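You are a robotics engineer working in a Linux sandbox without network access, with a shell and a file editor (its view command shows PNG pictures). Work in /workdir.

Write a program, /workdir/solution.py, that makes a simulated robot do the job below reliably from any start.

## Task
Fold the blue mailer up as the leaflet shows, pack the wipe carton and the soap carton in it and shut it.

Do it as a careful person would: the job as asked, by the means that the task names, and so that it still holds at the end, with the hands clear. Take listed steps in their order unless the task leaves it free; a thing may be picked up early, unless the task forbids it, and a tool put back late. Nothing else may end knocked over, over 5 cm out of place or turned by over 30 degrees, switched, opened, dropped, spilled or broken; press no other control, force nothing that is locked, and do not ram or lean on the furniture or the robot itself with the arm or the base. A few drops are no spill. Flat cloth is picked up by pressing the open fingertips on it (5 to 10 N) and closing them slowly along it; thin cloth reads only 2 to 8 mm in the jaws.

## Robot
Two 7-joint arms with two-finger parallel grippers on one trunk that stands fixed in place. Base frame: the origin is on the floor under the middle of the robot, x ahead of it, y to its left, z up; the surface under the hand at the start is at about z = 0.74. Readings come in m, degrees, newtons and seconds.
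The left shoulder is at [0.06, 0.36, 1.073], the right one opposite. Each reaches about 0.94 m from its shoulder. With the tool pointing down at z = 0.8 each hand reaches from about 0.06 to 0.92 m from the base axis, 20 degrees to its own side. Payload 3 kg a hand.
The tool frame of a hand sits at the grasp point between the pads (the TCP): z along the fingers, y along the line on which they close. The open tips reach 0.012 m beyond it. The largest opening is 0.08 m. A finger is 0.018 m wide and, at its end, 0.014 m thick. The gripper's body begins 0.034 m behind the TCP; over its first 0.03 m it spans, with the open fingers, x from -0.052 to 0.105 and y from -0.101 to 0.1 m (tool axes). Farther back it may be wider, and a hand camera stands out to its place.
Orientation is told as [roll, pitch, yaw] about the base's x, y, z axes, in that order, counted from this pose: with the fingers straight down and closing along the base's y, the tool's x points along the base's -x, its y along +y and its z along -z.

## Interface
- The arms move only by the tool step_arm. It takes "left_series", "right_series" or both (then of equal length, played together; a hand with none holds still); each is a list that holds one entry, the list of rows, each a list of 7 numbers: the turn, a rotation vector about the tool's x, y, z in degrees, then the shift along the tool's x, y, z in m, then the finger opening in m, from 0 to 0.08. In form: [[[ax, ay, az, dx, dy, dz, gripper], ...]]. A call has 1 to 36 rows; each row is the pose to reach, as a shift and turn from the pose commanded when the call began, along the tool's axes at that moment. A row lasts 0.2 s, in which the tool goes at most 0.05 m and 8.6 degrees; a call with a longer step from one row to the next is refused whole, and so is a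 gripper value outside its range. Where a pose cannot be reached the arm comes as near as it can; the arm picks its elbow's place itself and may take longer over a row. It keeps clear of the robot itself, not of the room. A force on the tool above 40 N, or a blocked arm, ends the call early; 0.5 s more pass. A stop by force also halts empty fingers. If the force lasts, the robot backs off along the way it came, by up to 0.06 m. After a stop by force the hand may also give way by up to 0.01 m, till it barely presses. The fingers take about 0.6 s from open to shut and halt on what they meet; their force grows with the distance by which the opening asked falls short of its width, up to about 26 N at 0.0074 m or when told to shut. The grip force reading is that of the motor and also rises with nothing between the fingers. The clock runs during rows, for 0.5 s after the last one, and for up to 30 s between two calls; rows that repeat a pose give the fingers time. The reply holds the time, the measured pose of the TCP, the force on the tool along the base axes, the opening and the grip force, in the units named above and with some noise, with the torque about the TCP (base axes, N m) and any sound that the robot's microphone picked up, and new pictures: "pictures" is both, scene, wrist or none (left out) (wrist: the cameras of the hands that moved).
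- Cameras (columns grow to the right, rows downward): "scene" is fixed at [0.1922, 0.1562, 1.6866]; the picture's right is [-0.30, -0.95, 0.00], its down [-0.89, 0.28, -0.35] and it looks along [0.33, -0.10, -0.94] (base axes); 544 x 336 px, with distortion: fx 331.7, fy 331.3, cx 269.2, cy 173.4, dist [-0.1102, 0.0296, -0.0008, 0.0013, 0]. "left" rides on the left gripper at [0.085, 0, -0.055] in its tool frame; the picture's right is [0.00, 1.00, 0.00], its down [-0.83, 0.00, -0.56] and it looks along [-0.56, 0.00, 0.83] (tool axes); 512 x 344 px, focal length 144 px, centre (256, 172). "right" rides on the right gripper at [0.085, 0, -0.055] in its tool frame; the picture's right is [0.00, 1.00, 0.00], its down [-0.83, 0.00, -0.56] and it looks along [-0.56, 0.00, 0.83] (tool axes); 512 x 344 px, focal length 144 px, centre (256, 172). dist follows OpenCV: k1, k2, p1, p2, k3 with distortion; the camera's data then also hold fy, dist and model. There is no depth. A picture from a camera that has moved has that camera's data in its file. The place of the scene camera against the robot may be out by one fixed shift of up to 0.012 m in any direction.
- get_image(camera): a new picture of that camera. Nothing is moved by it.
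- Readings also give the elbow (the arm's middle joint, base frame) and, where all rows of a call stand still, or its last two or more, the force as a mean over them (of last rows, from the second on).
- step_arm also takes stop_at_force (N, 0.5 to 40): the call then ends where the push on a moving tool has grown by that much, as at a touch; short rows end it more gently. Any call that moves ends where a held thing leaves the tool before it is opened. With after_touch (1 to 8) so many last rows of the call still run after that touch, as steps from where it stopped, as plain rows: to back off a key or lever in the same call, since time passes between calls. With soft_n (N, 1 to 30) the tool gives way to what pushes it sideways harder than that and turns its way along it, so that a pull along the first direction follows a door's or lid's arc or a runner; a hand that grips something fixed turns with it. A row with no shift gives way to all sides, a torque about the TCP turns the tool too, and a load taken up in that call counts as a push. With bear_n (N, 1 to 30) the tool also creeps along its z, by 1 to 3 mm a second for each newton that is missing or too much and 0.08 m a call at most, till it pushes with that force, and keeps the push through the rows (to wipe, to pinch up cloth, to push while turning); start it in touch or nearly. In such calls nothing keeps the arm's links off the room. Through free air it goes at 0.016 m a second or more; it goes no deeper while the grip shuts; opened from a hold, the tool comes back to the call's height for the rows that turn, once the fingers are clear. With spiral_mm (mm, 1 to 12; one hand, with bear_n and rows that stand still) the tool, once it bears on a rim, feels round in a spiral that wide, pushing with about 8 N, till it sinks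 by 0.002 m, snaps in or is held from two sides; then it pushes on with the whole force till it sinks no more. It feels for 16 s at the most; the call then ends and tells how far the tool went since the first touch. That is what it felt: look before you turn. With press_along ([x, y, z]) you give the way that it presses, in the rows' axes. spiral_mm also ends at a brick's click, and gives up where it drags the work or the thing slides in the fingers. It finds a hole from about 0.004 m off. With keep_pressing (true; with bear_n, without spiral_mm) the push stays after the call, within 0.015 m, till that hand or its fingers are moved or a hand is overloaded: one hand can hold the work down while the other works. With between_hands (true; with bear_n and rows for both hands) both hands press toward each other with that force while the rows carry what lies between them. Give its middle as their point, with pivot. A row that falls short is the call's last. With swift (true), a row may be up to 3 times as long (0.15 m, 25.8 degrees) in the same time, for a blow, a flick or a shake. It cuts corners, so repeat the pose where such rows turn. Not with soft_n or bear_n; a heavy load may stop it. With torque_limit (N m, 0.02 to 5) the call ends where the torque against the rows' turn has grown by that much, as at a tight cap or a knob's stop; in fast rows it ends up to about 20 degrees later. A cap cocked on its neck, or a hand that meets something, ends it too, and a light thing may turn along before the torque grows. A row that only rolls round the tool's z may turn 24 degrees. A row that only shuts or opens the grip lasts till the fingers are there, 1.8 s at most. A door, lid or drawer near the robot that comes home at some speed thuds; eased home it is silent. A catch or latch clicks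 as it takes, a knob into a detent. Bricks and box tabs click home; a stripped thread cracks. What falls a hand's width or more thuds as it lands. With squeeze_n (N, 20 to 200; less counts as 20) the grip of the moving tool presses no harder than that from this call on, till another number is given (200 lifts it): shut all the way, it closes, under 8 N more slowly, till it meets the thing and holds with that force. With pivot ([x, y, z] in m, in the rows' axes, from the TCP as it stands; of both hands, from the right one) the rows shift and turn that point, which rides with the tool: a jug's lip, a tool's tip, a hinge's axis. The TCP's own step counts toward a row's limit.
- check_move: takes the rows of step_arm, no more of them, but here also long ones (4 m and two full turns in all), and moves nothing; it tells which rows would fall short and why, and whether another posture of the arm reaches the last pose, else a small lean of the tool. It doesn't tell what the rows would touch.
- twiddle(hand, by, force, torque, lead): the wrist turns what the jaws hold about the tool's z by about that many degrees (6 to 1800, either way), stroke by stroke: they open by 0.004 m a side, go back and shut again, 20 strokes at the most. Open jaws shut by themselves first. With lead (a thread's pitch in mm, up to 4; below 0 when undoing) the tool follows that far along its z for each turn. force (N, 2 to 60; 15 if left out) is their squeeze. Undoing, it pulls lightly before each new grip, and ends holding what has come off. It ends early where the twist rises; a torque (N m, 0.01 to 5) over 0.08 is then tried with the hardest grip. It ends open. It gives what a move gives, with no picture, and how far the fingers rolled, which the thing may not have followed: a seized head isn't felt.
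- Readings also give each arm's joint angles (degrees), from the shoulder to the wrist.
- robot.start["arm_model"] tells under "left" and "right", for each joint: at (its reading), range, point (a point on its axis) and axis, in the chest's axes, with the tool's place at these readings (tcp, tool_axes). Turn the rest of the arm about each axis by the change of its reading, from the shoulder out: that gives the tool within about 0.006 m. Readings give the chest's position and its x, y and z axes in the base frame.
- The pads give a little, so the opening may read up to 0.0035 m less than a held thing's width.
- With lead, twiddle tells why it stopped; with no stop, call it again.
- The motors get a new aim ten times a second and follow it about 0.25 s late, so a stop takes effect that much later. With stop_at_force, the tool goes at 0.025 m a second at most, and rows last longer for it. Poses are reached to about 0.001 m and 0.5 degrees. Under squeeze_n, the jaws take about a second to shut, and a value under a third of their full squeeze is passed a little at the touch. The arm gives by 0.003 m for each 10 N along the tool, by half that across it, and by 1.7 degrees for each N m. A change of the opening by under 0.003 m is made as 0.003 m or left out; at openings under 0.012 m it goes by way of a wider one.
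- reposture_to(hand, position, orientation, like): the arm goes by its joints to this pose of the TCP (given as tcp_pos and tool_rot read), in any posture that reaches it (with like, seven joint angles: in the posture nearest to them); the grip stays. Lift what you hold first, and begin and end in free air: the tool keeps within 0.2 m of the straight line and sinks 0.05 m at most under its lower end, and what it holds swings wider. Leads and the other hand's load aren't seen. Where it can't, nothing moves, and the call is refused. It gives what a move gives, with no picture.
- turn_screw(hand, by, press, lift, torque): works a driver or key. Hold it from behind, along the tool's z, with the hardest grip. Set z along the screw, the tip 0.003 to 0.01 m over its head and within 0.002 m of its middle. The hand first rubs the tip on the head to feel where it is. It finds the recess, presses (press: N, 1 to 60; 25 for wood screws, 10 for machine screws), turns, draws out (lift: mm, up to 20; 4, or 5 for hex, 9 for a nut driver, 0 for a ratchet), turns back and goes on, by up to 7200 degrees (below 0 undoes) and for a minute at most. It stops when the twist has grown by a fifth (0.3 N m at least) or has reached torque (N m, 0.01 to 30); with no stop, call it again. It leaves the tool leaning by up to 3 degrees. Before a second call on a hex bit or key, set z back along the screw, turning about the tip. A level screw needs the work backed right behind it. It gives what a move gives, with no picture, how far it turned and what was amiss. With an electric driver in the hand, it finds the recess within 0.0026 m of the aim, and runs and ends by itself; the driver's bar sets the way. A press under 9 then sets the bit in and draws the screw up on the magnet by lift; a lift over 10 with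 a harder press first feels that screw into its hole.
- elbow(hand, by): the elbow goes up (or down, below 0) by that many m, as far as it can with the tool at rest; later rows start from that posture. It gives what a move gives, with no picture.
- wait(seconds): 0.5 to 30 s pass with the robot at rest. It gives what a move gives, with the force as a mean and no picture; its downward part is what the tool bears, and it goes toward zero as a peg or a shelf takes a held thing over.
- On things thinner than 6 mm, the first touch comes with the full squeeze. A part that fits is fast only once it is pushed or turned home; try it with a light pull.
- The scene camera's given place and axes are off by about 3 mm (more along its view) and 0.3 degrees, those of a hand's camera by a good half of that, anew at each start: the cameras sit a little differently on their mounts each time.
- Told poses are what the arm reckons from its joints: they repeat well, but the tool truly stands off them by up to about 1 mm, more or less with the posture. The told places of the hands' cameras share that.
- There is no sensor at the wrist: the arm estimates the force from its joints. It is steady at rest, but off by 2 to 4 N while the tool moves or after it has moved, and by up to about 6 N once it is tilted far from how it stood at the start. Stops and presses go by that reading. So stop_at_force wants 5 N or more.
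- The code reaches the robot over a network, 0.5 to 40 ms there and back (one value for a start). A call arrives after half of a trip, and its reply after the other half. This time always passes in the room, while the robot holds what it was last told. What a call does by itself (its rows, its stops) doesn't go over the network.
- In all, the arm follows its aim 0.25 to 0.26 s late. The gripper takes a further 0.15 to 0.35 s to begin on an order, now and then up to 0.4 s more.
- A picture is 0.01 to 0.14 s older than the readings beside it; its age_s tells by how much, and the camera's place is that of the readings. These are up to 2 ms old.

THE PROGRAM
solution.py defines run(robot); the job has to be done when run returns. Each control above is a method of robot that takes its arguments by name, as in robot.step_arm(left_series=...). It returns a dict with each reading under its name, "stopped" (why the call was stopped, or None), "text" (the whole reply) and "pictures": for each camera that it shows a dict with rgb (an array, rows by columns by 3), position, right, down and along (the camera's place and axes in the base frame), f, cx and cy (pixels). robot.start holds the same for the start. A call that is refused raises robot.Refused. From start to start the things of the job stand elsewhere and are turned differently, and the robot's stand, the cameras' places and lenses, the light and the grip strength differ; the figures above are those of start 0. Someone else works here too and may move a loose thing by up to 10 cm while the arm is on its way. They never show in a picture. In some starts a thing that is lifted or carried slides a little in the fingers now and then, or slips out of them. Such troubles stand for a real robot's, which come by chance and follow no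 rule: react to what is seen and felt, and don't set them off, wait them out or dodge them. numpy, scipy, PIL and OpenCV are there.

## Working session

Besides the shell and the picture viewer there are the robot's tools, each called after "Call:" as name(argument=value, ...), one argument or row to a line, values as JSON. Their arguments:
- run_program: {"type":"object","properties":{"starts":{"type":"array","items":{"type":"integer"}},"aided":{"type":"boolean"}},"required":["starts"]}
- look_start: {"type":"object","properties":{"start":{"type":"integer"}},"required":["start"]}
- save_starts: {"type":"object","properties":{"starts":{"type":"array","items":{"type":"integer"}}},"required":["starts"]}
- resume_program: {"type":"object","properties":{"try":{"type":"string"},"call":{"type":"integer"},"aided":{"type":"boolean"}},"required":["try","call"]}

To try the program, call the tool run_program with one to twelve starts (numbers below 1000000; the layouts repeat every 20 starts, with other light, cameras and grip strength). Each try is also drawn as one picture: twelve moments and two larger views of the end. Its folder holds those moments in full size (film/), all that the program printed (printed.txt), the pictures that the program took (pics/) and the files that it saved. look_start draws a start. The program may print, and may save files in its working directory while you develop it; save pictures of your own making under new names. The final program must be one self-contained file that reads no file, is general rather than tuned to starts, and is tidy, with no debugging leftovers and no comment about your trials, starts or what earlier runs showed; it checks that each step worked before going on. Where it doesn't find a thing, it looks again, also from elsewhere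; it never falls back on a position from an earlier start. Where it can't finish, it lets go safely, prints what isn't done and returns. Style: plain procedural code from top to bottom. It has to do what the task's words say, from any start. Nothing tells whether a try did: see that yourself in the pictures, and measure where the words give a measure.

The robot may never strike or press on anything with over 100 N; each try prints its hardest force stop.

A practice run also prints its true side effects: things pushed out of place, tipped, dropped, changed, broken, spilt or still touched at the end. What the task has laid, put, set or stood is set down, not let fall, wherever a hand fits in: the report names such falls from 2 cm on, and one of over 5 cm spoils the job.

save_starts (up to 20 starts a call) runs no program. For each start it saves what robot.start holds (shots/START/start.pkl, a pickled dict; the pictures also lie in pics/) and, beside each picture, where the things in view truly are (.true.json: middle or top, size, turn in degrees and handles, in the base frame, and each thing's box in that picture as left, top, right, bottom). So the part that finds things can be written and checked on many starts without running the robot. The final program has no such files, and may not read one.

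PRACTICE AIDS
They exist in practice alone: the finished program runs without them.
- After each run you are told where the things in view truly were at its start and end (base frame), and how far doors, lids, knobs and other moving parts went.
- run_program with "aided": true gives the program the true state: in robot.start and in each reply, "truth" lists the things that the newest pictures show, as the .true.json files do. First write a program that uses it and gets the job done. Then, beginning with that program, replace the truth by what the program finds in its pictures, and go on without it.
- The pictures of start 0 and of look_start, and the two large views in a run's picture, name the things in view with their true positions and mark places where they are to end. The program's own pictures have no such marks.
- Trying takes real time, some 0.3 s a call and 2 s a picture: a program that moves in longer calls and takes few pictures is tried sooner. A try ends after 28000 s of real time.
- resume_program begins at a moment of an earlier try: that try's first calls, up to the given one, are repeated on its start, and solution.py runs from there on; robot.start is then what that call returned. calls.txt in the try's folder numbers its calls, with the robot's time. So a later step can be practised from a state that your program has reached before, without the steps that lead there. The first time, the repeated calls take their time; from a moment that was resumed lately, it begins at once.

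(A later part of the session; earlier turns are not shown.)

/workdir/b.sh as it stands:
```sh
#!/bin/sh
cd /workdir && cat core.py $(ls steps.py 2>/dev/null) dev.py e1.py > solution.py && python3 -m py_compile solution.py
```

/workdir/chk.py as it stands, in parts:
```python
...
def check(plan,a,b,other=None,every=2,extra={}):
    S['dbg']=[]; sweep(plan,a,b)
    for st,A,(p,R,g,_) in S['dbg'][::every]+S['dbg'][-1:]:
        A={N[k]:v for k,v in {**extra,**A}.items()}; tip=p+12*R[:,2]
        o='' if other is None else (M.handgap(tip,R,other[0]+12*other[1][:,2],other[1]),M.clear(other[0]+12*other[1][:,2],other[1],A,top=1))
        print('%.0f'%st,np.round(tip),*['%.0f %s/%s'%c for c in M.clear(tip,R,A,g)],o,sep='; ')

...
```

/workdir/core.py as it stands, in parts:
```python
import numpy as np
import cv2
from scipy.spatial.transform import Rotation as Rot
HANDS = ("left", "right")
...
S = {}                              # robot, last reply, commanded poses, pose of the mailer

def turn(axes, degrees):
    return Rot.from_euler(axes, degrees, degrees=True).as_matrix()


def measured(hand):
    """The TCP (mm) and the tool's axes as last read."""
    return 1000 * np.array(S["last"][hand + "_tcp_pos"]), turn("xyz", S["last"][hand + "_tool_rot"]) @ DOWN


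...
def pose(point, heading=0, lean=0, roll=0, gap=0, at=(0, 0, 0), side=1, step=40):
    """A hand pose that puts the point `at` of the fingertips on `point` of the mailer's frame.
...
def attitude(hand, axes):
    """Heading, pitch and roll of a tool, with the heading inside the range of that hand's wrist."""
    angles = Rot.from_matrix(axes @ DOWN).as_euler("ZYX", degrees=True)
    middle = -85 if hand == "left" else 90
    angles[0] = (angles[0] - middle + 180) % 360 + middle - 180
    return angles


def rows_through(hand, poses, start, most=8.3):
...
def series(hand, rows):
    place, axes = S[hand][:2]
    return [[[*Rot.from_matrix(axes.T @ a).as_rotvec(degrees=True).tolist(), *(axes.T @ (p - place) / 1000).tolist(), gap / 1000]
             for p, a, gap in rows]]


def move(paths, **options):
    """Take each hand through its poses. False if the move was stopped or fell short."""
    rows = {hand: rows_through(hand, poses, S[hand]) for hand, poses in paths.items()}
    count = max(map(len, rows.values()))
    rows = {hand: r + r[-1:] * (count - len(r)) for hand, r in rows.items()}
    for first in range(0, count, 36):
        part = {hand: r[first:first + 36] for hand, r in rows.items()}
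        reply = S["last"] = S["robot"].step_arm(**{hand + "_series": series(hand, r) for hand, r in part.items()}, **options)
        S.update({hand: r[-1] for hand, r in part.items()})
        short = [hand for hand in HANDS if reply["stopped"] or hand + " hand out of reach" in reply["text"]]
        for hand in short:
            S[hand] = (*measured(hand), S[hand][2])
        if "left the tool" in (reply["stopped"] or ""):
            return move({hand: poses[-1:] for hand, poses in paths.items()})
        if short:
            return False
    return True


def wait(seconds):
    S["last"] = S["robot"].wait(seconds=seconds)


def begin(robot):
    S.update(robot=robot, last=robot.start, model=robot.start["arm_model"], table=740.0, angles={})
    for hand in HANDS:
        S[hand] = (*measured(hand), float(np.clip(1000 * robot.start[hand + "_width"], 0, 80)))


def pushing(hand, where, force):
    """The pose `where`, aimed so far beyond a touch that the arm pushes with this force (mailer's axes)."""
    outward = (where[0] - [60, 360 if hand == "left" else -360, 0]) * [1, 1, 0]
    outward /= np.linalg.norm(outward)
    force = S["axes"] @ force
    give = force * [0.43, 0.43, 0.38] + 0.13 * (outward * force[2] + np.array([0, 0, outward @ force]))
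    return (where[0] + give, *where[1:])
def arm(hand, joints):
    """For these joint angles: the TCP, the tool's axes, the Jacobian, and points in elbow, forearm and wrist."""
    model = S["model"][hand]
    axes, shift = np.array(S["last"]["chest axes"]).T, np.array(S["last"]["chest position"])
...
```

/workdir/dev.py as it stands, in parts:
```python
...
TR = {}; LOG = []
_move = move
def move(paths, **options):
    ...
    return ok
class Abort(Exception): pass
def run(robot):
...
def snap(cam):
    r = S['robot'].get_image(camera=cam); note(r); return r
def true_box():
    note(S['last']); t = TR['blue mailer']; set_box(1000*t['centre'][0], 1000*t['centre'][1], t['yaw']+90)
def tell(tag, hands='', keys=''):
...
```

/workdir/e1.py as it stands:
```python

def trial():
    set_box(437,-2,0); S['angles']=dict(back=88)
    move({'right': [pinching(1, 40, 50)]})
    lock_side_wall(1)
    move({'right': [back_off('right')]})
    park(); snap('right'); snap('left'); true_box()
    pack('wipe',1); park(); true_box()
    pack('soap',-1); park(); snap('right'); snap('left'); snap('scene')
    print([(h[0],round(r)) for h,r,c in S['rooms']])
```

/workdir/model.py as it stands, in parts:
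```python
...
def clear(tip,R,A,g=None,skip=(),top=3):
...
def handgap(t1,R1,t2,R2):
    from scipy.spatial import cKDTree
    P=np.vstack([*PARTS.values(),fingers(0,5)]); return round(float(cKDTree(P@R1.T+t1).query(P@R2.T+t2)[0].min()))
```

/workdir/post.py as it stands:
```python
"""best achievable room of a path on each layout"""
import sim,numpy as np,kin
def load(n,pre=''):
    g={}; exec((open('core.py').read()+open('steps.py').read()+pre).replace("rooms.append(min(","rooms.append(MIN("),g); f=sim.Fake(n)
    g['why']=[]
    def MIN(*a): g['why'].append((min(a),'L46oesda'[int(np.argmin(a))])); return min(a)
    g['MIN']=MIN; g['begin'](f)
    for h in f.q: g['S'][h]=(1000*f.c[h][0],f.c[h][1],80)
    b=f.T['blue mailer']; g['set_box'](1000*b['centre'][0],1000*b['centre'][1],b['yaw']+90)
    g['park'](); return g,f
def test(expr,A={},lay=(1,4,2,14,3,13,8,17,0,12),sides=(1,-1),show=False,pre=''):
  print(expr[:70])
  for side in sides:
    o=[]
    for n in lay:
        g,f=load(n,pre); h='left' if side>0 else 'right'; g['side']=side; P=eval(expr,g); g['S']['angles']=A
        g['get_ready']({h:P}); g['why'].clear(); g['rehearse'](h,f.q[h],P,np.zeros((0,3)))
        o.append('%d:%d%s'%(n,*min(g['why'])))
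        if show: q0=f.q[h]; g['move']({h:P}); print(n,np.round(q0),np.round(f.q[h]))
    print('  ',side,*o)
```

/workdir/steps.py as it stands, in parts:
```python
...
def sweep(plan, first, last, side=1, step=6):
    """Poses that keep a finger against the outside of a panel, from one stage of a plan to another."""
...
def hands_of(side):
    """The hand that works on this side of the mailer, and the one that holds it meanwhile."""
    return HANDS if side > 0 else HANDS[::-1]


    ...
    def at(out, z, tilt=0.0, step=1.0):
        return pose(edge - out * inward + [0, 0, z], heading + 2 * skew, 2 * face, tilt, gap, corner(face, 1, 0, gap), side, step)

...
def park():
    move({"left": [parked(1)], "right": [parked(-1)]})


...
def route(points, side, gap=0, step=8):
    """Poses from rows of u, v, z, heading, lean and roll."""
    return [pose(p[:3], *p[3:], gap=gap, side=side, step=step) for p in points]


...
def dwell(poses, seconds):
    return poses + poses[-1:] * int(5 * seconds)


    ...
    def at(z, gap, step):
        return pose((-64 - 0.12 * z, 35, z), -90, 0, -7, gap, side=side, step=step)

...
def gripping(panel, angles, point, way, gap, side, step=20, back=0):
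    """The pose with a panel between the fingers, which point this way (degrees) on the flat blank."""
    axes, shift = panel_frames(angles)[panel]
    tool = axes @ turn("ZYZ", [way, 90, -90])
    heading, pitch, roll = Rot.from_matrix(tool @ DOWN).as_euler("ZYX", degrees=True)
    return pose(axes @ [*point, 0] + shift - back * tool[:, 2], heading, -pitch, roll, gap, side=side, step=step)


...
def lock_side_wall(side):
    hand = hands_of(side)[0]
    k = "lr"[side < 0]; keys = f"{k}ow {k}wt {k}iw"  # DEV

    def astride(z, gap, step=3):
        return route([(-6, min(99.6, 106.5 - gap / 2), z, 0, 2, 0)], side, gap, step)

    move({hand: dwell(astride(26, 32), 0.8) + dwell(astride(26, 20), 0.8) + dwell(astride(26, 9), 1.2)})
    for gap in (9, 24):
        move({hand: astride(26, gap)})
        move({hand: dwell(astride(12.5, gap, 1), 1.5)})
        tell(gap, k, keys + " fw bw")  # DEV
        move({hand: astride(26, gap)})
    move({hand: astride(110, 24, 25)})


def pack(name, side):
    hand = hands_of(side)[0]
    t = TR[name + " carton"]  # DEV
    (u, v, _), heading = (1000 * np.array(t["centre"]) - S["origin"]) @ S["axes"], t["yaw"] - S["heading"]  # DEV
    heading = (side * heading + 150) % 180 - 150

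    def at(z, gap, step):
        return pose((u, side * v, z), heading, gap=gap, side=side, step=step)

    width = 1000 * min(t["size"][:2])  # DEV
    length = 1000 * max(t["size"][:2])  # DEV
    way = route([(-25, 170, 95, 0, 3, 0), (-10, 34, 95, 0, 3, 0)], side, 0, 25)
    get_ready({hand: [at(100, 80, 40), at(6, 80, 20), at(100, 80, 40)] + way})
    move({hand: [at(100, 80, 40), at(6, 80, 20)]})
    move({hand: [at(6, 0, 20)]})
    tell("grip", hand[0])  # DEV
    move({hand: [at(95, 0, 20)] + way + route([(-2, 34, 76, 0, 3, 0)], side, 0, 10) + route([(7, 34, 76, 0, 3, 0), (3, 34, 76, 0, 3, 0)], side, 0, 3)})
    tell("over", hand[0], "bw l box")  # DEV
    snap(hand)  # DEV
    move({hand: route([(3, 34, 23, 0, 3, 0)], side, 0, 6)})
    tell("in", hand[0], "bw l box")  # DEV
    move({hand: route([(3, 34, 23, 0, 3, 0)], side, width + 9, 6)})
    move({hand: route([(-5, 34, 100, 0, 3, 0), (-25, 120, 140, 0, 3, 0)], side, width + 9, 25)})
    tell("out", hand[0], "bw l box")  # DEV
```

```bash
cd /workdir && python3 - <<'E'
import pickle,glob
seen=set()
for f in sorted(glob.glob('runs/*/log.pkl')):
    for r,c in pickle.load(open(f,'rb')):
        ex=[l for l in r['text'].splitlines() if not l.startswith(('t:', 'left_', 'right_', 'chest', 'left joints', 'right joints', 'pictures', 'truth'))]
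        ex=[e for e in ex if not e.startswith('stops so')]
        if ex: print(f[5:8],repr(r['stopped'])[:150],[e[:230] for e in ex],[ (k,r[k]) for k in r if k=='heard'])
E
```

```text
021 'stopped in row 7 (right hand): the force on the tool passed its limit at 40 N (the readings are from after the stop); the commanded pose is now the m ['stopped in row 7 (right hand): the force on the tool passed its limit at 40 N (the readings are from after the stop); the commanded pose is now the measured one'] []
026 'stopped in row 6 (right hand): the force on the tool passed its limit at 49 N (the readings are from after the stop); the commanded pose is now the m ['stopped in row 6 (right hand): the force on the tool passed its limit at 49 N (the readings are from after the stop); the commanded pose is now the measured one'] []
026 'stopped in row 2 (right hand): the force on the tool passed its limit at 40 N (the readings are from after the stop); the commanded pose is now the m ['stopped in row 2 (right hand): the force on the tool passed its limit at 40 N (the readings are from after the stop); the commanded pose is now the measured one'] []
026 'stopped in row 4 (right hand): the force on the tool passed its limit at 40 N (the readings are from after the stop) (hand on the other arm); the com ['stopped in row 4 (right hand): the force on the tool passed its limit at 40 N (the readings are from after the stop) (hand on the other arm); the commanded pose is now the measured one'] []
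026 'stopped in row 25 (right hand): the force on the tool passed its limit at 40 N (the readings are from after the stop) (hand on the other arm); the co ['stopped in row 25 (right hand): the force on the tool passed its limit at 40 N (the readings are from after the stop) (hand on the other arm); the commanded pose is now the measured one'] []
026 'stopped in row 24 (right hand): the force on the tool passed its limit at 40 N (the readings are from after the stop) (hand on the other arm); the co ['stopped in row 24 (right hand): the force on the tool passed its limit at 40 N (the readings are from after the stop) (hand on the other arm); the commanded pose is now the measured one'] []
026 'stopped in row 32 (right hand): the force on the tool passed its limit at 40 N (the readings are from after the stop) (hand on the other arm); the co ['stopped in row 32 (right hand): the force on the tool passed its limit at 40 N (the readings are from after the stop) (hand on the other arm); the commanded pose is now the measured one'] []
026 'stopped in row 8 (right hand): the force on the tool passed its limit at 45 N (the readings are from after the stop) (hand on the other arm); the com ['stopped in row 8 (right hand): the force on the tool passed its limit at 45 N (the readings are from after the stop) (hand on the other arm); the commanded pose is now the measured one'] []
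026 'stopped in row 5 (right hand): the force on the tool passed its limit at 40 N (the readings are from after the stop) (hand on the other arm); the com ['stopped in row 5 (right hand): the force on the tool passed its limit at 40 N (the readings are from after the stop) (hand on the other arm); the commanded pose is now the measured one'] []
026 'stopped in row 5 (right hand): the force on the tool passed its limit at 40 N (the readings are from after the stop); the commanded pose is now the m ['stopped in row 5 (right hand): the force on the tool passed its limit at 40 N (the readings are from after the stop); the commanded pose is now the measured one'] []
029 'stopped in row 3 (left hand): the arm was blocked (forearm on something outside); the commanded pose is now the measured one' ['the left forearm leant on something, up to 42 N', 'hardest press of base, trunk or arm so far: 40 N', 'stopped in row 3 (left hand): the arm was blocked (forearm on something outside); the commanded pose is now the measured one'] []
030 'stopped in row 4 (right hand): the force on the tool passed its limit at 40 N (the readings are from after the stop); the commanded pose is now the m ['stopped in row 4 (right hand): the force on the tool passed its limit at 40 N (the readings are from after the stop); the commanded pose is now the measured one'] []
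031 None ['left hand out of reach, approached as far as the arm can: row 18 (row 18: joint 7 at its end (1 is at the shoulder); short by 0.007 m and 1.0 degrees)'] []
034 'stopped in row 4 (right hand): the force on the tool passed its limit at 45 N (the readings are from after the stop); the commanded pose is now the m ['stopped in row 4 (right hand): the force on the tool passed its limit at 45 N (the readings are from after the stop); the commanded pose is now the measured one'] []
036 'stopped in row 3 (right hand): the held thing left the tool; the commanded pose is now the measured one' ['stopped in row 3 (right hand): the held thing left the tool; the commanded pose is now the measured one'] []
041 None ['heard: click, click'] [('heard', 'click, click')]
042 None ['heard: click, click'] [('heard', 'click, click')]
042 'stopped in row 5 (right hand): the force on the tool passed its limit at 40 N (the readings are from after the stop); the commanded pose is now the m ['stopped in row 5 (right hand): the force on the tool passed its limit at 40 N (the readings are from after the stop); the commanded pose is now the measured one'] []
043 'stopped in row 15 (left hand): the force on the tool passed its limit at 42 N (the readings are from after the stop); the commanded pose is now the m ['stopped in row 15 (left hand): the force on the tool passed its limit at 42 N (the readings are from after the stop); the commanded pose is now the measured one'] []
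```

```bash
cd /workdir && python3 - <<'E'
s=open('core.py').read()
i=s.index('def move('); j=s.index('def wait(')
s=s[:i]+'''def move(paths, jolts=3):
    """Take each hand through its poses. After a jolt go on gently; a lasting stop is trouble."""
    rows = {hand: rows_through(hand, paths.get(hand, []), S[hand]) or [S[hand]] for hand in HANDS}
    count = max(map(len, rows.values()))
    rows = {hand: r + r[-1:] * (count - len(r)) for hand, r in rows.items()}
    for first in range(0, count, 36):
        reply = S["last"] = S["robot"].step_arm(**{hand + "_series": series(hand, rows[hand][first:first + 36]) for hand in paths})
        S["clicks"] += reply.get("heard", "").count("click")
        stop = re.search(r"row (\\d+)", reply["stopped"] or "")
        reached = min(first + (int(stop[1]) if stop else 36), count) - 1
        for hand in HANDS:
            S[hand] = rows[hand][reached]
            if reply["stopped"] or hand + " hand out of reach" in reply["text"]:
                S[hand] = (*measured(hand), S[hand][2])
        if reply["stopped"]:
            if not jolts or "blocked" in reply["stopped"] or "other arm" in reply["stopped"]:
                raise Trouble(reply["stopped"])
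            return move({hand: [(*rows[hand][reached], 2)] + [(*row, 15) for row in rows[hand][reached:]] for hand in HANDS}, jolts - 1)


'''+s[j:]
s=s.replace('import numpy as np\nimport cv2','import re\n\nimport cv2\nimport numpy as np').replace('angles={})','angles={}, clicks=0)')
s=s.replace('def turn(','''class Trouble(Exception):
    """A step cannot go on as planned."""


def turn(''',1).replace('*where[1:])\ndef arm','*where[1:])\n\n\ndef arm')
open('core.py','w').write(s)
s=open('dev.py').read()
i=s.index('_move = move'); j=s.index('class Abort')
s=s[:i]+'''class Spy:
    def __init__(s, robot): s.r = robot; s.start = robot.start; s.Refused = robot.Refused
    def __getattr__(s, k): return getattr(s.r, k)
    def step_arm(s, **k):
        r = s.r.step_arm(**k)
        LOG.append(({k: v for k, v in r.items() if k != 'pictures'}, {h: S[h] for h in HANDS}))
        extra = [l for l in r['text'].splitlines() if not l.startswith(('t:', 'left_', 'right_', 'chest', 'left joints', 'right joints', 'pictures', 'stops so', 'truth'))]
        if extra: print('!! t=%.0f' % r['t'], ' '.join(extra).replace('(the readings are from after the stop)','').replace('the force on the tool passed its limit','F').replace('; the commanded pose is now the measured one','')[:200])
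        return r
'''+s[j:]
s=s.replace('''    begin(robot)
    try: trial()
    except Abort: pass''','''    begin(Spy(robot))
    try: trial()
    except (Abort, Trouble): tell('ABORT', 'lr')
    finally: pickle.dump(LOG, open('log.pkl', 'wb'))''')
open('dev.py','w').write(s)
s=open('steps.py').read()
s=s.replace("move({hand: dwell(astride(26, 32), 0.8) + dwell(astride(26, 20), 0.8) + dwell(astride(26, 9), 1.2)})","move({hand: dwell([p for gap in (36, 29, 25, 21, 17, 13, 9) for p in dwell(astride(26, gap), 0.4)], 1)})")
open('steps.py','w').write(s)
E
./b.sh
```

```text
(no output)
```

Call:
resume_program(
  try="042_start2",
  call=138,
  aided=true,
)

```text
start 2: the program ran to its end; ended at 386 s after 24 calls; force stops 5, the hardest at 46 N; side effects: mailer left dust is still touched; parcel wipes is still touched; mailer lid is still touched; picture: runs/044_start2/film.png
truly, at the start (base frame, m): blue mailer middle [0.413, 0.049, 0.741], turned -89.0 degrees; wipe carton middle [0.625, 0.256, 0.749], turned 5.0 degrees; blue mailer inside top [0.417, 0.049, 0.743], turned -89.0 degrees; soap carton middle [0.554, -0.228, 0.749], turned -51.0 degrees; blue mailer left lid wing middle [0.603, 0.166, 0.741], turned to 0.0 degrees (shut 90.0, open 0.0); blue mailer left back ear middle [0.506, 0.178, 0.741], turned to 0.0 degrees (shut 90.0, open 0.0); blue mailer left wall top middle [0.411, 0.219, 0.741], turned to 0.0 degrees (shut 90.0, open 0.0); blue mailer left inner wall middle [0.411, 0.253, 0.741], turned to 0.0 degrees (shut 90.0, open 0.0); blue mailer left outer wall middle [0.412, 0.184, 0.741], turned to 0.0 degrees (shut 90.0, open 0.0); blue mailer lid middle [0.603, 0.051, 0.741], turned to 0.0 degrees (shut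 90.0, open 0.0); blue mailer back wall middle [0.509, 0.05, 0.741], turned to -0.0 degrees (shut 90.0, open 0.0); yellow t-shirt middle [0.521, 0.45, 0.772], its own corners (two of the hem, then the upper outer ends) [[0.442, 0.445, 0.741], [0.514, 0.454, 0.741], [0.57, 0.351, 0.741], [0.466, 0.526, 0.741]], the middle of its top edge [0.605, 0.427, 0.745], 20% lying open; blue mailer tuck flap middle [0.693, 0.052, 0.741], turned to -0.0 degrees (shut 90.0, open 0.0); blue mailer left front ear middle [0.318, 0.177, 0.741], turned to -0.0 degrees (shut 90.0, open 0.0); mailer leaflet middle [0.835, 0.014, 0.873], turned -92.0 degrees; blue mailer right lid wing middle [0.605, -0.065, 0.741], turned to 0.0 degrees (shut 90.0, open 0.0)
truly, at the end (base frame, m): blue mailer middle [0.349, -0.117, 0.751], turned -67.0 degrees; wipe carton middle [0.44, 0.028, 0.819], turned -2.0 degrees; blue mailer inside top [0.353, -0.115, 0.751], turned -67.0 degrees; soap carton middle [0.554, -0.228, 0.749], turned -51.0 degrees; blue mailer left lid wing middle [0.38, 0.022, 0.866], turned to -3.3 degrees (shut 90.0, open 0.0); blue mailer right lid wing middle [0.465, -0.192, 0.868], turned to 12.3 degrees (shut 90.0, open 0.0); blue mailer right wall top middle [0.397, -0.205, 0.814], turned to 79.8 degrees (shut 90.0, open 0.0); blue mailer lid middle [0.424, -0.085, 0.866], turned to -2.4 degrees (shut 90.0, open 0.0); blue mailer left wall top middle [0.318, -0.022, 0.813], turned to 89.8 degrees (shut 90.0, open 0.0); blue mailer back wall middle [0.411, -0.09, 0.773], turned to 91.1 degrees (shut 90.0, open 0.0); blue mailer right outer wall middle [0.394, -0.21, 0.782], turned to 89.7 degrees (shut 90.0, open 0.0); blue mailer left inner wall middle [0.315, -0.027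, 0.782], turned to 89.6 degrees (shut 90.0, open 0.0); blue mailer left outer wall middle [0.312, -0.02, 0.782], turned to 89.6 degrees (shut 90.0, open 0.0); blue mailer right inner wall middle [0.392, -0.204, 0.784], turned to 99.5 degrees (shut 90.0, open 0.0); blue mailer right back ear middle [0.424, -0.194, 0.775], turned to 89.6 degrees (shut 90.0, open 0.0); blue mailer tuck flap middle [0.437, -0.079, 0.955], turned to 1.1 degrees (shut 90.0, open 0.0)
truly, parts that move: blue mailer left lid wing turns from 90 (shut) to 0 (open) degrees: 0 at the start, -4.3 to 0 on the way, -3.3 at the end; blue mailer left back ear turns from 90 (shut) to 0 (open) degrees: 0 at the start, 0 to 90 on the way, 89.6 at the end; blue mailer left wall top turns from 90 (shut) to 0 (open) degrees: 0 at the start, 0 to 98.4 on the way, 89.8 at the end; blue mailer left inner wall turns from 90 (shut) to 0 (open) degrees: 0 at the start, 0 to 98.4 on the way, 89.6 at the end; blue mailer left outer wall turns from 90 (shut) to 0 (open) degrees: 0 at the start, 0 to 90.4 on the way, 89.6 at the end; blue mailer lid turns from 90 (shut) to 0 (open) degrees: 0 at the start, -3.3 to 0.5 on the way, -2.4 at the end; blue mailer back wall turns from 90 (shut) to 0 (open) degrees: -0 at the start, -0 to 91.1 on the way, 91.1 at the end; blue mailer tuck flap turns from 90 (shut) to 0 (open) degrees: -0 at the start, -0 to 1.2 on the way, 1.1 at the end
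!! t=337 stopped in row 7 (left hand): the held thing left the tool
!! t=346 stopped in row 15 (left hand): F at 43 N 
!! t=347 heard: click, click stopped in row 5 (left hand): the held thing left the tool
9 L [-5.2 98.5 21.5] e [ 0.7 -1.1  9. ] F [ 0  3 27] w9.1 low=90.0 lwt=82.0 liw=98.4 fw=89.5 bw=88.9
24 L [-6.2 92.8 20. ] e [-0.2 -1.7  7.5] F [-1  2 23] w24.1 low=90.4 lwt=89.8 liw=89.5 fw=89.5 bw=89.2
grip L [189.9 259.9   5.8] e [-0.1 -0.1 -0.2] F [0 1 1] w52.1
over L [ 1.5 32.4 83.7] e [-1.1 -1.4  7.7] F [-2  7 20] w52.1 bw=90.7 l=-0.0 box [ -82 -108    5] 26.0 4
!! t=378 stopped in row 4 (left hand): F at 46 N 
!! t=380 stopped in row 10 (left hand): F at 40 N 
!! t=383 stopped in row 10 (left hand): F at 40 N 
!! t=386 stopped in row 13 (left hand): F at 44 N 
ABORT L [ 4.5 31.7 75.7] e [0. 0. 0.] F [ 0  4 13] w52.1 R [   1.6 -248.2  160. ] e [0. 0. 0.] F [0 0 0] w80.0
```

View /workdir/runs/044_start2/film.png

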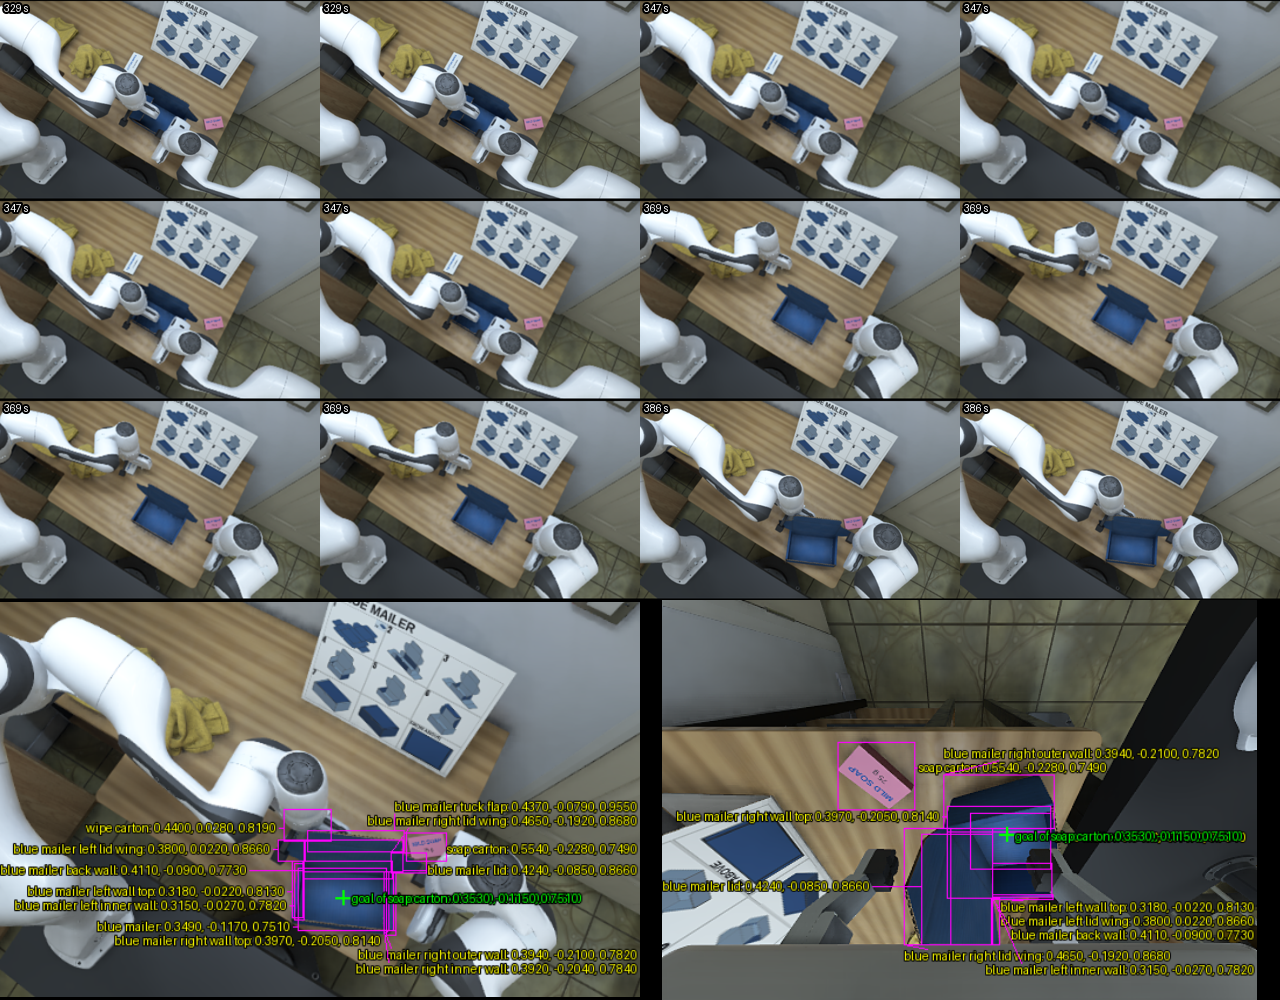

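```bash
cd /workdir && tail -25 runs/044_start2/calls.txt | tr '\n' ';'; python3 - <<'E'
import pickle,numpy as np
L=pickle.load(open('layouts.pkl','rb'))
for n in range(20):
    print(n,*['%s %s %d;'%(k[:4],np.round(1000*np.array(L[n][k]['centre'][:2])).astype(int),L[n][k]['yaw']+(90 if k[0] in 'bm' else 0)) for k in ('blue mailer','wipe carton','soap carton','mailer leaflet')], np.round(1000*np.array(L[n].get('yellow t-shirt',{'centre':[0,0]})['centre'][:2])).astype(int))
print(L[2]['mailer leaflet'])
E
```

```text
138 333.6 s step_arm;139 335.0 s step_arm;140 336.6 s step_arm;141 341.5 s step_arm;142 342.2 s step_arm;143 345.6 s step_arm;144 347.3 s step_arm;145 350.5 s step_arm;146 352.0 s step_arm;147 352.9 s step_arm;148 357.6 s step_arm;149 359.1 s step_arm;150 360.4 s step_arm;151 361.8 s step_arm;152 364.6 s step_arm;153 364.6 s get_image;154 364.6 s get_image;155 368.6 s step_arm;156 370.2 s step_arm;157 376.6 s step_arm;158 376.6 s get_image;159 377.8 s step_arm;160 380.2 s step_arm;161 382.6 s step_arm;162 385.5 s step_arm;Traceback (most recent call last):
  File "<stdin>", line 4, in <module>
KeyError: 'mailer leaflet'
```

```bash
cd /workdir && python3 - <<'E'
import pickle,numpy as np,cv2,model as M
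L=pickle.load(open('layouts.pkl','rb'))
ims=[]
for n in range(20):
    im=np.full((260,330,3),255,np.uint8)
    P=lambda q:np.array([[(560-y)/3,(1000-x)/3] for x,y in q]).astype(np.int32)
    R=lambda a:np.array([[np.cos(a),np.sin(a)],[-np.sin(a),np.cos(a)]])
    b=L[n]['blue mailer']
    for k,p in M.PAN.items(): cv2.fillPoly(im,[P(np.array(p[3])@R(np.radians(b['yaw']+90))+1000*np.array(b['centre'][:2]))],(255,200,170))
    for k,t in L[n].items():
        if 'carton' in k or 'leaflet' in k:
            cv2.fillPoly(im,[P((np.array([[1,1],[1,-1],[-1,-1],[-1,1]])*t['size'][:2]*500)@R(np.radians(t['yaw']))+1000*np.array(t['centre'][:2]))],(0,0,255) if 'carton' in k else (100,100,100))
        elif 'shirt' in k: cv2.circle(im,tuple(P([1000*np.array(t['centre'][:2])])[0].tolist()),35,(0,200,200),1)
    x=max(1000*b['centre'][0],440)
    cv2.polylines(im,[P([(x-65,-238),(x+65,-238),(x+65,238),(x-65,238)])],True,(0,0,0))
    cv2.polylines(im,[P([(x-65,-103),(x+65,-103),(x+65,103),(x-65,103)])],True,(0,0,0))
    cv2.putText(im,str(n),(5,20),0,.6,(0,0,0)); ims.append(im)
cv2.imwrite('v/lay.png',np.vstack([np.hstack(ims[i:i+5]) for i in range(0,20,5)]))
print(L[2]['mailer leaflet']); print({k for n in range(20) for k in L[n] if not k.startswith('blue')})
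E
```

```text
{'name': 'mailer leaflet', 'centre': [0.835, 0.014, 0.873], 'size': [0.42, 0.193, 0.265], 'yaw': -92.0, 'tilt': 0, 'foot_top_z': [0.74, 1.005], 'box': [55, 182, 258, 287]}
{'yellow t-shirt', 'soap carton', 'wipe carton', 'mailer leaflet'}
```

View /workdir/v/lay.png

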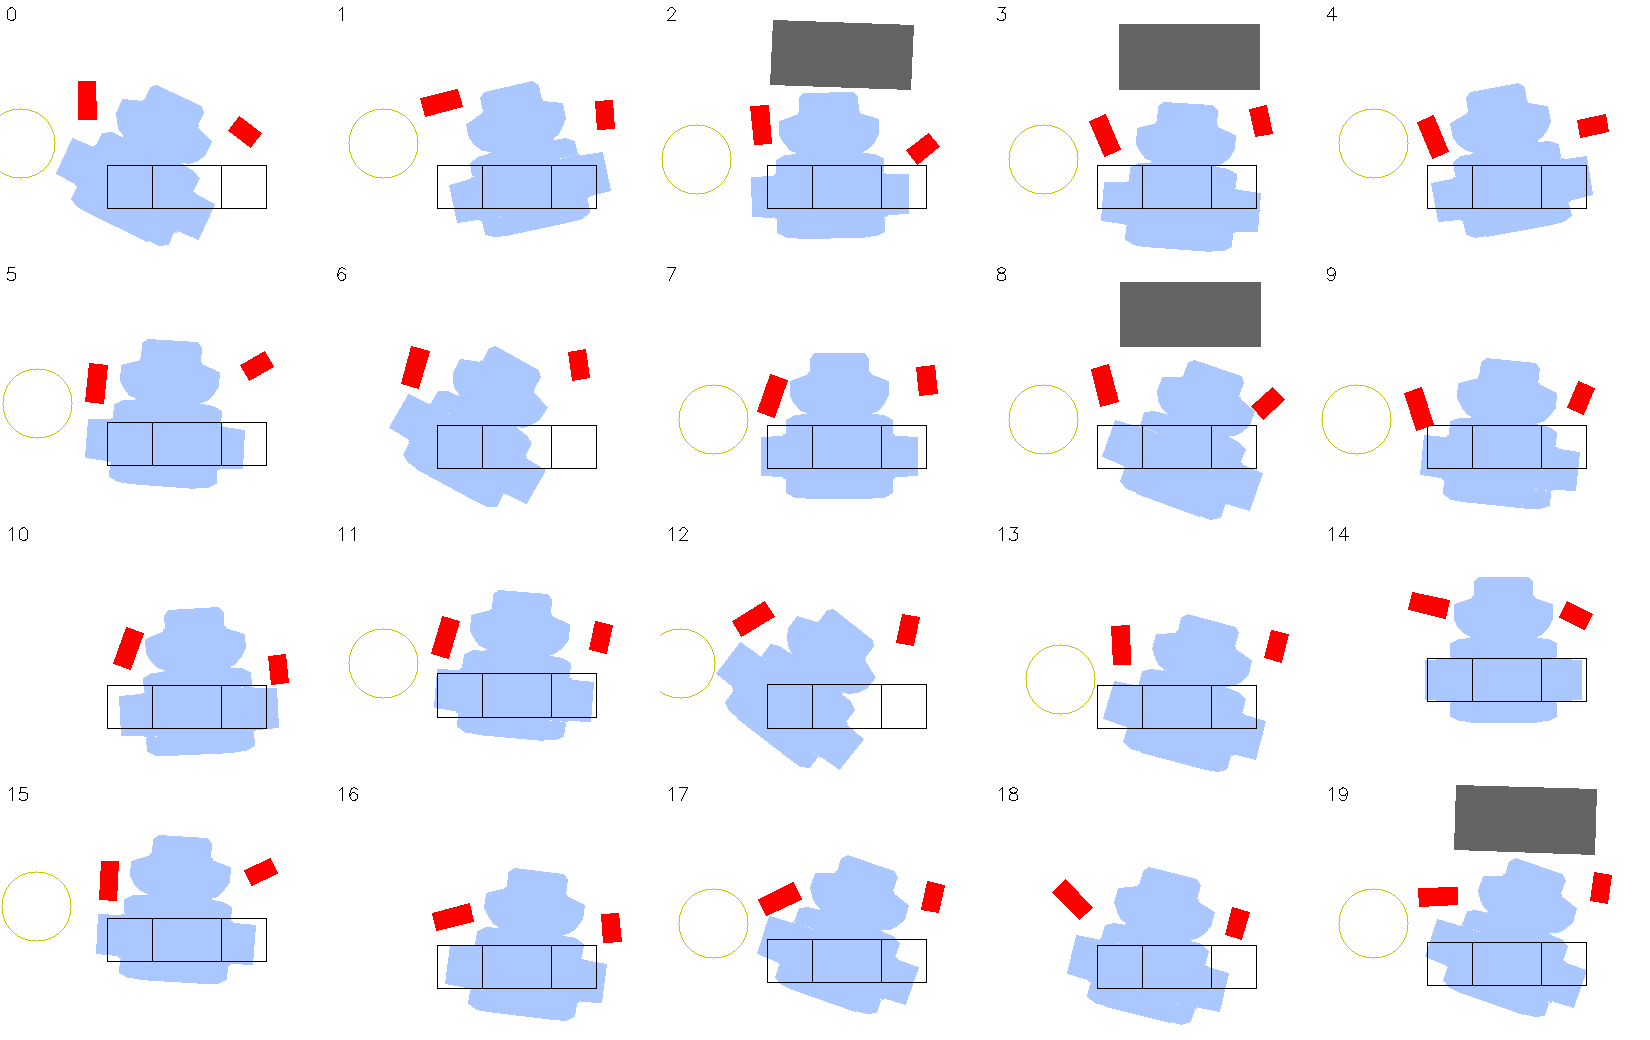

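```bash
cd /workdir && python3 - <<'E'
s=open('steps.py').read()
s=s.replace("way = route([(-25, 170, 95, 0, 3, 0), (-10, 34, 95, 0, 3, 0)], side, 0, 25)","gate = max(275, side * v)\n    way = route([(u, gate, 40, heading, 0, 0), (-25, gate, 88, 0, 3, 0), (-10, 34, 88, 0, 3, 0)], side, 0, 25)").replace("[at(95, 0, 20)] + way","[at(40, 0, 15)] + way").replace("at(6, 80, 20), at(100, 80, 40)] + way","at(6, 80, 20)] + way")
open('steps.py','w').write(s)
E
cat > e1.py <<'E'

def trial():
    S['angles']=dict(back=89)
    snap('right'); snap('left'); true_box()
    pack('wipe',1); park(); true_box()
    pack('soap',-1); park(); snap('right'); snap('left'); snap('scene')
    print([(h[0],round(r)) for h,r,c in S['rooms']])
E
./b.sh
```

```text
(no output)
```

Call:
resume_program(
  try="044_start2",
  call=152,
  aided=true,
)

```text
start 2: the program ran to its end; ended at 407 s after 22 calls; force stops 1, the hardest at 43 N; side effects: none; picture: runs/045_start2/film.png
truly, at the start (base frame, m): blue mailer middle [0.413, 0.049, 0.741], turned -89.0 degrees; wipe carton middle [0.625, 0.256, 0.749], turned 5.0 degrees; blue mailer inside top [0.417, 0.049, 0.743], turned -89.0 degrees; soap carton middle [0.554, -0.228, 0.749], turned -51.0 degrees; blue mailer left lid wing middle [0.603, 0.166, 0.741], turned to 0.0 degrees (shut 90.0, open 0.0); blue mailer left back ear middle [0.506, 0.178, 0.741], turned to 0.0 degrees (shut 90.0, open 0.0); blue mailer left wall top middle [0.411, 0.219, 0.741], turned to 0.0 degrees (shut 90.0, open 0.0); blue mailer left inner wall middle [0.411, 0.253, 0.741], turned to 0.0 degrees (shut 90.0, open 0.0); blue mailer left outer wall middle [0.412, 0.184, 0.741], turned to 0.0 degrees (shut 90.0, open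 0.0); blue mailer lid middle [0.603, 0.051, 0.741], turned to 0.0 degrees (shut 90.0, open 0.0); blue mailer back wall middle [0.509, 0.05, 0.741], turned to -0.0 degrees (shut 90.0, open 0.0); yellow t-shirt middle [0.521, 0.45, 0.772], its own corners (two of the hem, then the upper outer ends) [[0.442, 0.445, 0.741], [0.514, 0.454, 0.741], [0.57, 0.351, 0.741], [0.466, 0.526, 0.741]], the middle of its top edge [0.605, 0.427, 0.745], 20% lying open; blue mailer tuck flap middle [0.693, 0.052, 0.741], turned to -0.0 degrees (shut 90.0, open 0.0); blue mailer left front ear middle [0.318, 0.177, 0.741], turned to -0.0 degrees (shut 90.0, open 0.0); mailer leaflet middle [0.835, 0.014, 0.873], turned -92.0 degrees; blue mailer right lid wing middle [0.605, -0.065, 0.741], turned to 0.0 degrees (shut 90.0, open 0.0)
truly, at the end (base frame, m): blue mailer middle [0.436, -0.004, 0.741], turned -91.0 degrees; wipe carton middle [0.438, 0.03, 0.752], turned 0.0 degrees; blue mailer inside top [0.44, -0.004, 0.743], turned -91.0 degrees; soap carton middle [0.437, -0.038, 0.752], turned 179.0 degrees; blue mailer left lid wing middle [0.502, 0.111, 0.868], turned to 0.0 degrees (shut 90.0, open 0.0); blue mailer right lid wing middle [0.495, -0.119, 0.868], turned to 12.3 degrees (shut 90.0, open 0.0); blue mailer left wall top middle [0.437, 0.097, 0.805], turned to 89.9 degrees (shut 90.0, open 0.0); blue mailer right wall top middle [0.435, -0.104, 0.805], turned to 80.1 degrees (shut 90.0, open 0.0); blue mailer left outer wall middle [0.437, 0.1, 0.773], turned to 89.6 degrees (shut 90.0, open 0.0); blue mailer right outer wall middle [0.435, -0.107, 0.773], turned to 89.6 degrees (shut 90.0, open 0.0); blue mailer left inner wall middle [0.437, 0.093, 0.774], turned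 to 89.5 degrees (shut 90.0, open 0.0); blue mailer right inner wall middle [0.435, -0.1, 0.775], turned to 99.2 degrees (shut 90.0, open 0.0); yellow t-shirt middle [0.521, 0.45, 0.772], its own corners (two of the hem, then the upper outer ends) [[0.442, 0.445, 0.741], [0.514, 0.454, 0.741], [0.57, 0.351, 0.741], [0.466, 0.526, 0.741]], the middle of its top edge [0.605, 0.427, 0.745], 20% lying open; blue mailer lid middle [0.501, -0.004, 0.867], turned to 0.2 degrees (shut 90.0, open 0.0); blue mailer tuck flap middle [0.502, -0.004, 0.957], turned to 1.2 degrees (shut 90.0, open 0.0); blue mailer back wall middle [0.5, -0.004, 0.773], turned to 89.2 degrees (shut 90.0, open 0.0)
truly, parts that move: blue mailer left lid wing turns from 90 (shut) to 0 (open) degrees: 0 at the start, 0 to 0 on the way, 0 at the end; blue mailer left back ear turns from 90 (shut) to 0 (open) degrees: 0 at the start, 0 to 90 on the way, 89.6 at the end; blue mailer left wall top turns from 90 (shut) to 0 (open) degrees: 0 at the start, 0 to 98.4 on the way, 89.9 at the end; blue mailer left inner wall turns from 90 (shut) to 0 (open) degrees: 0 at the start, 0 to 98.4 on the way, 89.5 at the end; blue mailer left outer wall turns from 90 (shut) to 0 (open) degrees: 0 at the start, 0 to 90.4 on the way, 89.6 at the end; blue mailer lid turns from 90 (shut) to 0 (open) degrees: 0 at the start, 0 to 0.5 on the way, 0.2 at the end; blue mailer back wall turns from 90 (shut) to 0 (open) degrees: -0 at the start, -0 to 89.2 on the way, 89.2 at the end; blue mailer tuck flap turns from 90 (shut) to 0 (open) degrees: -0 at the start, -0 to 1.2 on the way, 1.2 at the end
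grip L [190.1 260.1   5.8] e [ 0.1  0.1 -0.2] F [0 1 1] w52.1
over L [ 3.3 33.7 75.8] e [ 0.4 -0.3 -0.2] F [0 0 0] w52.1 bw=89.2 l=0.2 box [1 0 1] -1.0 0
in L [ 3.3 33.5 22.7] e [ 0.4 -0.5 -0.3] F [-1  1  1] w52.1 bw=89.2 l=0.2 box [1 0 1] -1.0 0
out L [-24.8 119.4 140.2] e [ 0.2 -0.6  0.2] F [ 0  1 -1] w63.1 bw=89.2 l=0.2 box [1 0 1] -1.0 0
grip R [ 121.8 -222.     5.4] e [-0.1 -0.1 -0.6] F [2 0 1] w51.7
over R [  3.3 -34.7  76.6] e [ 0.3 -0.7  0.6] F [1 1 0] w51.5 bw=89.2 l=0.2 box [0 0 1] 0.0 0
in R [  2.9 -34.2  23.4] e [-0.1 -0.2  0.4] F [ 0  0 -1] w51.1 bw=89.2 l=0.2 box [0 0 1] 0.0 0
out R [ -24.7 -120.3  140.6] e [ 0.3 -0.4  0.6] F [ 2  0 -1] w61.2 bw=89.2 l=0.2 box [0 0 1] 0.0 0
[('l', 37), ('r', 30)]
```

```bash
cd /workdir && cat >> steps.py <<'E'


def bearing(side, v=0, force=0, z=63.8, step=1):
    """The holding hand's pose with its open fingertips on top of the front wall."""
    return pushing(hands_of(side)[1], pose((-65, -v, z), 0, 15, 0, 80, side=-side, step=step), np.array([0, 0, -force]))


TUCK = dict(creases=["back", "tuck"], corner=(1, -1), gap=0, keys=[
    (25, 89, 25, 298, 55, 0, -130, 0, 45),
    (90, 89, 90, 298, 55, 0, -130, 0, 55),
    (165, 89, 165, 298, 55, 0, -128, 0, 70)])
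WING = dict(creases=["back", "tuck", "wing+"], corner=(1, -1), gap=0, keys=[
    (-20, 89, 90, -20, 180, 136, 0, -120, 70, 0),
    (30, 89, 90, 30, 180, 136, 0, -100, 70, 0),
    (90, 89, 90, 90, 180, 136, 0, -90, 70, 0)])
E
cat > t1.py <<'E'
exec(open('chk.py').read())
H=bearing(1,-35)
for way in (225,235):
  for f in (0,30,60,90,100):
    p,R,g,_=gripping('tuck',dict(back=89,tuck=f),(288,58),way,0,1); tip=p+12*R[:,2]; A=dict(bw=89,fw=90,tf=f,low=90,lwt=90,liw=90,lfe=90,lbe=90)
    print(f,attitude('left',R),M.clear(tip,R,A,40,skip=('tf',)),M.handgap(tip,R,H[0]+12*H[1][:,2],H[1]))
X={'front':90,'outer+':90,'top+':90,'inner+':90,'front ear+':90,'back ear+':90}
check(TUCK,25,160,H,4,X)
E
python3 t1.py; cat > t2.py <<'E'
import post
pre='\n'
post.load0=post.load
def load(n,pre=''):
    g,f=post.load0(2); g['set_box'](*[(440,0),(470,0),(520,0),(440,60),(440,-60)][n],0); g['park'](); return g,f
post.load=load
T=lambda e:post.test(e,dict(back=89),range(5))
if __name__=='__main__':
  T("[gripping('tuck',dict(back=89,tuck=f),(288,58),225,0,side) for f in (0,45,90)]+sweep(TUCK,25,160,side)[::3]")
  T("[bearing(-side,-35)]");T("[bearing(-side,35)]")
  T("route([(90,140,116,-110,70,0),(20,100,116,-90,70,0),(35,55,116,-90,70,0)],side)")
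E
python3 t2.py
```

```text
0 [-89.  -45.   -1.4] [(19.9, 'body', 'tf'), (41.1, 'cam', 'llw'), (201.8, 'cam', 'table')] 86
30 [-115.9  -38.2   38.1] [(19.9, 'body', 'tf'), (37.3, 'cam', 'llw'), (189.8, 'cam', 'table')] 34
60 [-130.6  -21.4   67. ] [(19.9, 'body', 'tf'), (28.3, 'cam', 'llw'), (132.1, 'body', 'table')] 15
90 [-135.    -0.7   89.3] [(18.5, 'cam', 'llw'), (19.9, 'body', 'tf'), (21.3, 'body', 'lwt')] 11
100 [-134.6    6.4   96.4] [(4.2, 'body', 'lwt'), (5.4, 'body', 'low'), (6.0, 'body', 'liw')] 12
0 [-88.6 -55.   -1.7] [(17.4, 'body', 'tf'), (22.6, 'cam', 'llw'), (30.3, 'block', 'tf')] 81
30 [-124.7  -45.8   44. ] [(17.4, 'body', 'tf'), (18.8, 'cam', 'llw'), (30.3, 'block', 'tf')] 36
60 [-140.8  -25.    71. ] [(10.8, 'cam', 'llw'), (17.4, 'body', 'tf'), (30.3, 'block', 'tf')] 22
90 [-145.    -0.8   89.4] [(6.0, 'cam', 'llw'), (17.4, 'body', 'tf'), (21.3, 'body', 'lwt')] 23
100 [-144.7    7.4   95.2] [(5.7, 'cam', 'llw'), (6.1, 'body', 'lwt'), (7.6, 'body', 'low')] 24
25; [ 52.  42. 242.]; -11 fing/tf; 27 body/tf; 203 body/table; (49, [(95.6, 'cam', 'table')])
41; [ 40.  42. 236.]; -11 fing/tf; 27 body/tf; 193 body/table; (38, [(95.6, 'cam', 'table')])
57; [ 31.  42. 227.]; -11 fing/tf; 27 body/tf; 180 body/table; (31, [(95.6, 'cam', 'table')])
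73; [ 25.  43. 216.]; -11 fing/tf; 28 body/tf; 164 body/table; (25, [(95.6, 'cam', 'table')])
89; [ 21.  43. 204.]; -11 fing/tf; 29 body/tf; 148 body/table; (22, [(95.6, 'cam', 'table')])
104; [ 22.  43. 192.]; -11 fing/tf; 30 body/tf; 130 body/table; (19, [(95.6, 'cam', 'table')])
120; [ 26.  44. 180.]; -11 fing/tf; 32 body/tf; 40 cam/llw; (19, [(95.6, 'cam', 'table')])
136; [ 33.  44. 170.]; -11 fing/tf; 23 fing/l; 27 cam/llw; (13, [(95.6, 'cam', 'table')])
152; [ 42.  45. 162.]; -16 fing/tf; 14 fing/l; 15 cam/llw; (7, [(95.6, 'cam', 'table')])
160; [ 48.  45. 159.]; -25 fing/tf; 8 fing/l; 9 cam/llw; (10, [(95.6, 'cam', 'table')])
[gripping('tuck',dict(back=89,tuck=f),(288,58),225,0,side) for f in (0
   1 0:-85L 1:-53L 2:-55L 3:-70L 4:-66L
   -1 0:-85L 1:-77L 2:-55L 3:-66L 4:-70L
[bearing(-side,-35)]
   1 0:226 1:276 2:206 3:24L 4:226
   -1 0:226 1:276 2:206 3:226 4:24L
[bearing(-side,35)]
   1 0:226 1:226 2:246 3:256 4:266
   -1 0:226 1:226 2:246 3:266 4:256
route([(90,140,116,-110,70,0),(20,100,116,-90,70,0),(35,55,116,-90,70,
   1 0:41L 1:456 2:476 3:38L 4:426
   -1 0:41L 1:456 2:476 3:426 4:38L
```

```bash
cd /workdir && cat > t1.py <<'E'
from t2 import *
flip="[(p[0],p[1]@np.diag([-1,-1,1]),*p[2:]) for p in %s]"
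for way in (200,225,250):
  e="[gripping('tuck',dict(back=89,tuck=f),(288,58),%d,0,side) for f in (0,40,80)]"%way
  post.test(e,dict(back=89),[0,2],[1],True); post.test(flip%e,dict(back=89),[0,2],[1],True)
E
python3 t1.py
```

```text
[gripping('tuck',dict(back=89,tuck=f),(288,58),200,0,side) for f in (0
0 [-87.  50.  97. 151. -62.  59. -31.] [ -46.   28.   83.  158. -161.   70.   61.]
2 [-73.  36.  85. 139. -49.  50. -42.] [ -20.   17.   53.  145. -164.   59.   74.]
   1 0:9L 2:-1L
[(p[0],p[1]@np.diag([-1,-1,1]),*p[2:]) for p in [gripping('tuck',dict(
0 [-101.   21.  112.  155.  -33.   38.  -51.] [-37. -55. 111. 151.  54. -32. 119.]
2 [-93.  -9. 108. 142.  14.  36. -86.] [-48. -97.  97. 137. 160.  27.  31.]
   1 0:-88L 2:-48L
[gripping('tuck',dict(back=89,tuck=f),(288,58),225,0,side) for f in (0
0 [ 120.   45.  -98.  152.   59.   55. -115.] [ 131.   51.  -95.  160.  163.   69. -205.]
2 [-74.  64.  91. 136. -71.  72. -30.] [ -68.   96.   83.  135. -163.   22.  -16.]
   1 0:-30L 2:-40L
[(p[0],p[1]@np.diag([-1,-1,1]),*p[2:]) for p in [gripping('tuck',dict(
0 [ 16.  -9.   0. 157.   0.  33. -74.] [-16.   4.  46. 157. 164.  62. -80.]
2 [ 15.   2.  -2. 142.   0.  35. -77.] [ 27.  11.  -1. 144. 158.  59. -73.]
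   1 0:0L 2:13L
[gripping('tuck',dict(back=89,tuck=f),(288,58),250,0,side) for f in (0
0 [-87.  50.  97. 151. -62.  59. -31.] [ -68.   99.   71.  131. -164.   -6.  -25.]
2 [-67.  15.  79. 141. -25.  38. -59.] [ -61.   96.   65.  138.  -57.  -12. -134.]
   1 0:-33e 2:-15e
[(p[0],p[1]@np.diag([-1,-1,1]),*p[2:]) for p in [gripping('tuck',dict(
0 [ 16.  -9.   0. 157.   0.  33. -74.] [  9.  10.   9. 151. 125.  73. -65.]
2 [ 15.   2.  -2. 142.   0.  35. -77.] [ 15.  18.   1. 138. 122.  73. -59.]
   1 0:42L 2:47o
```

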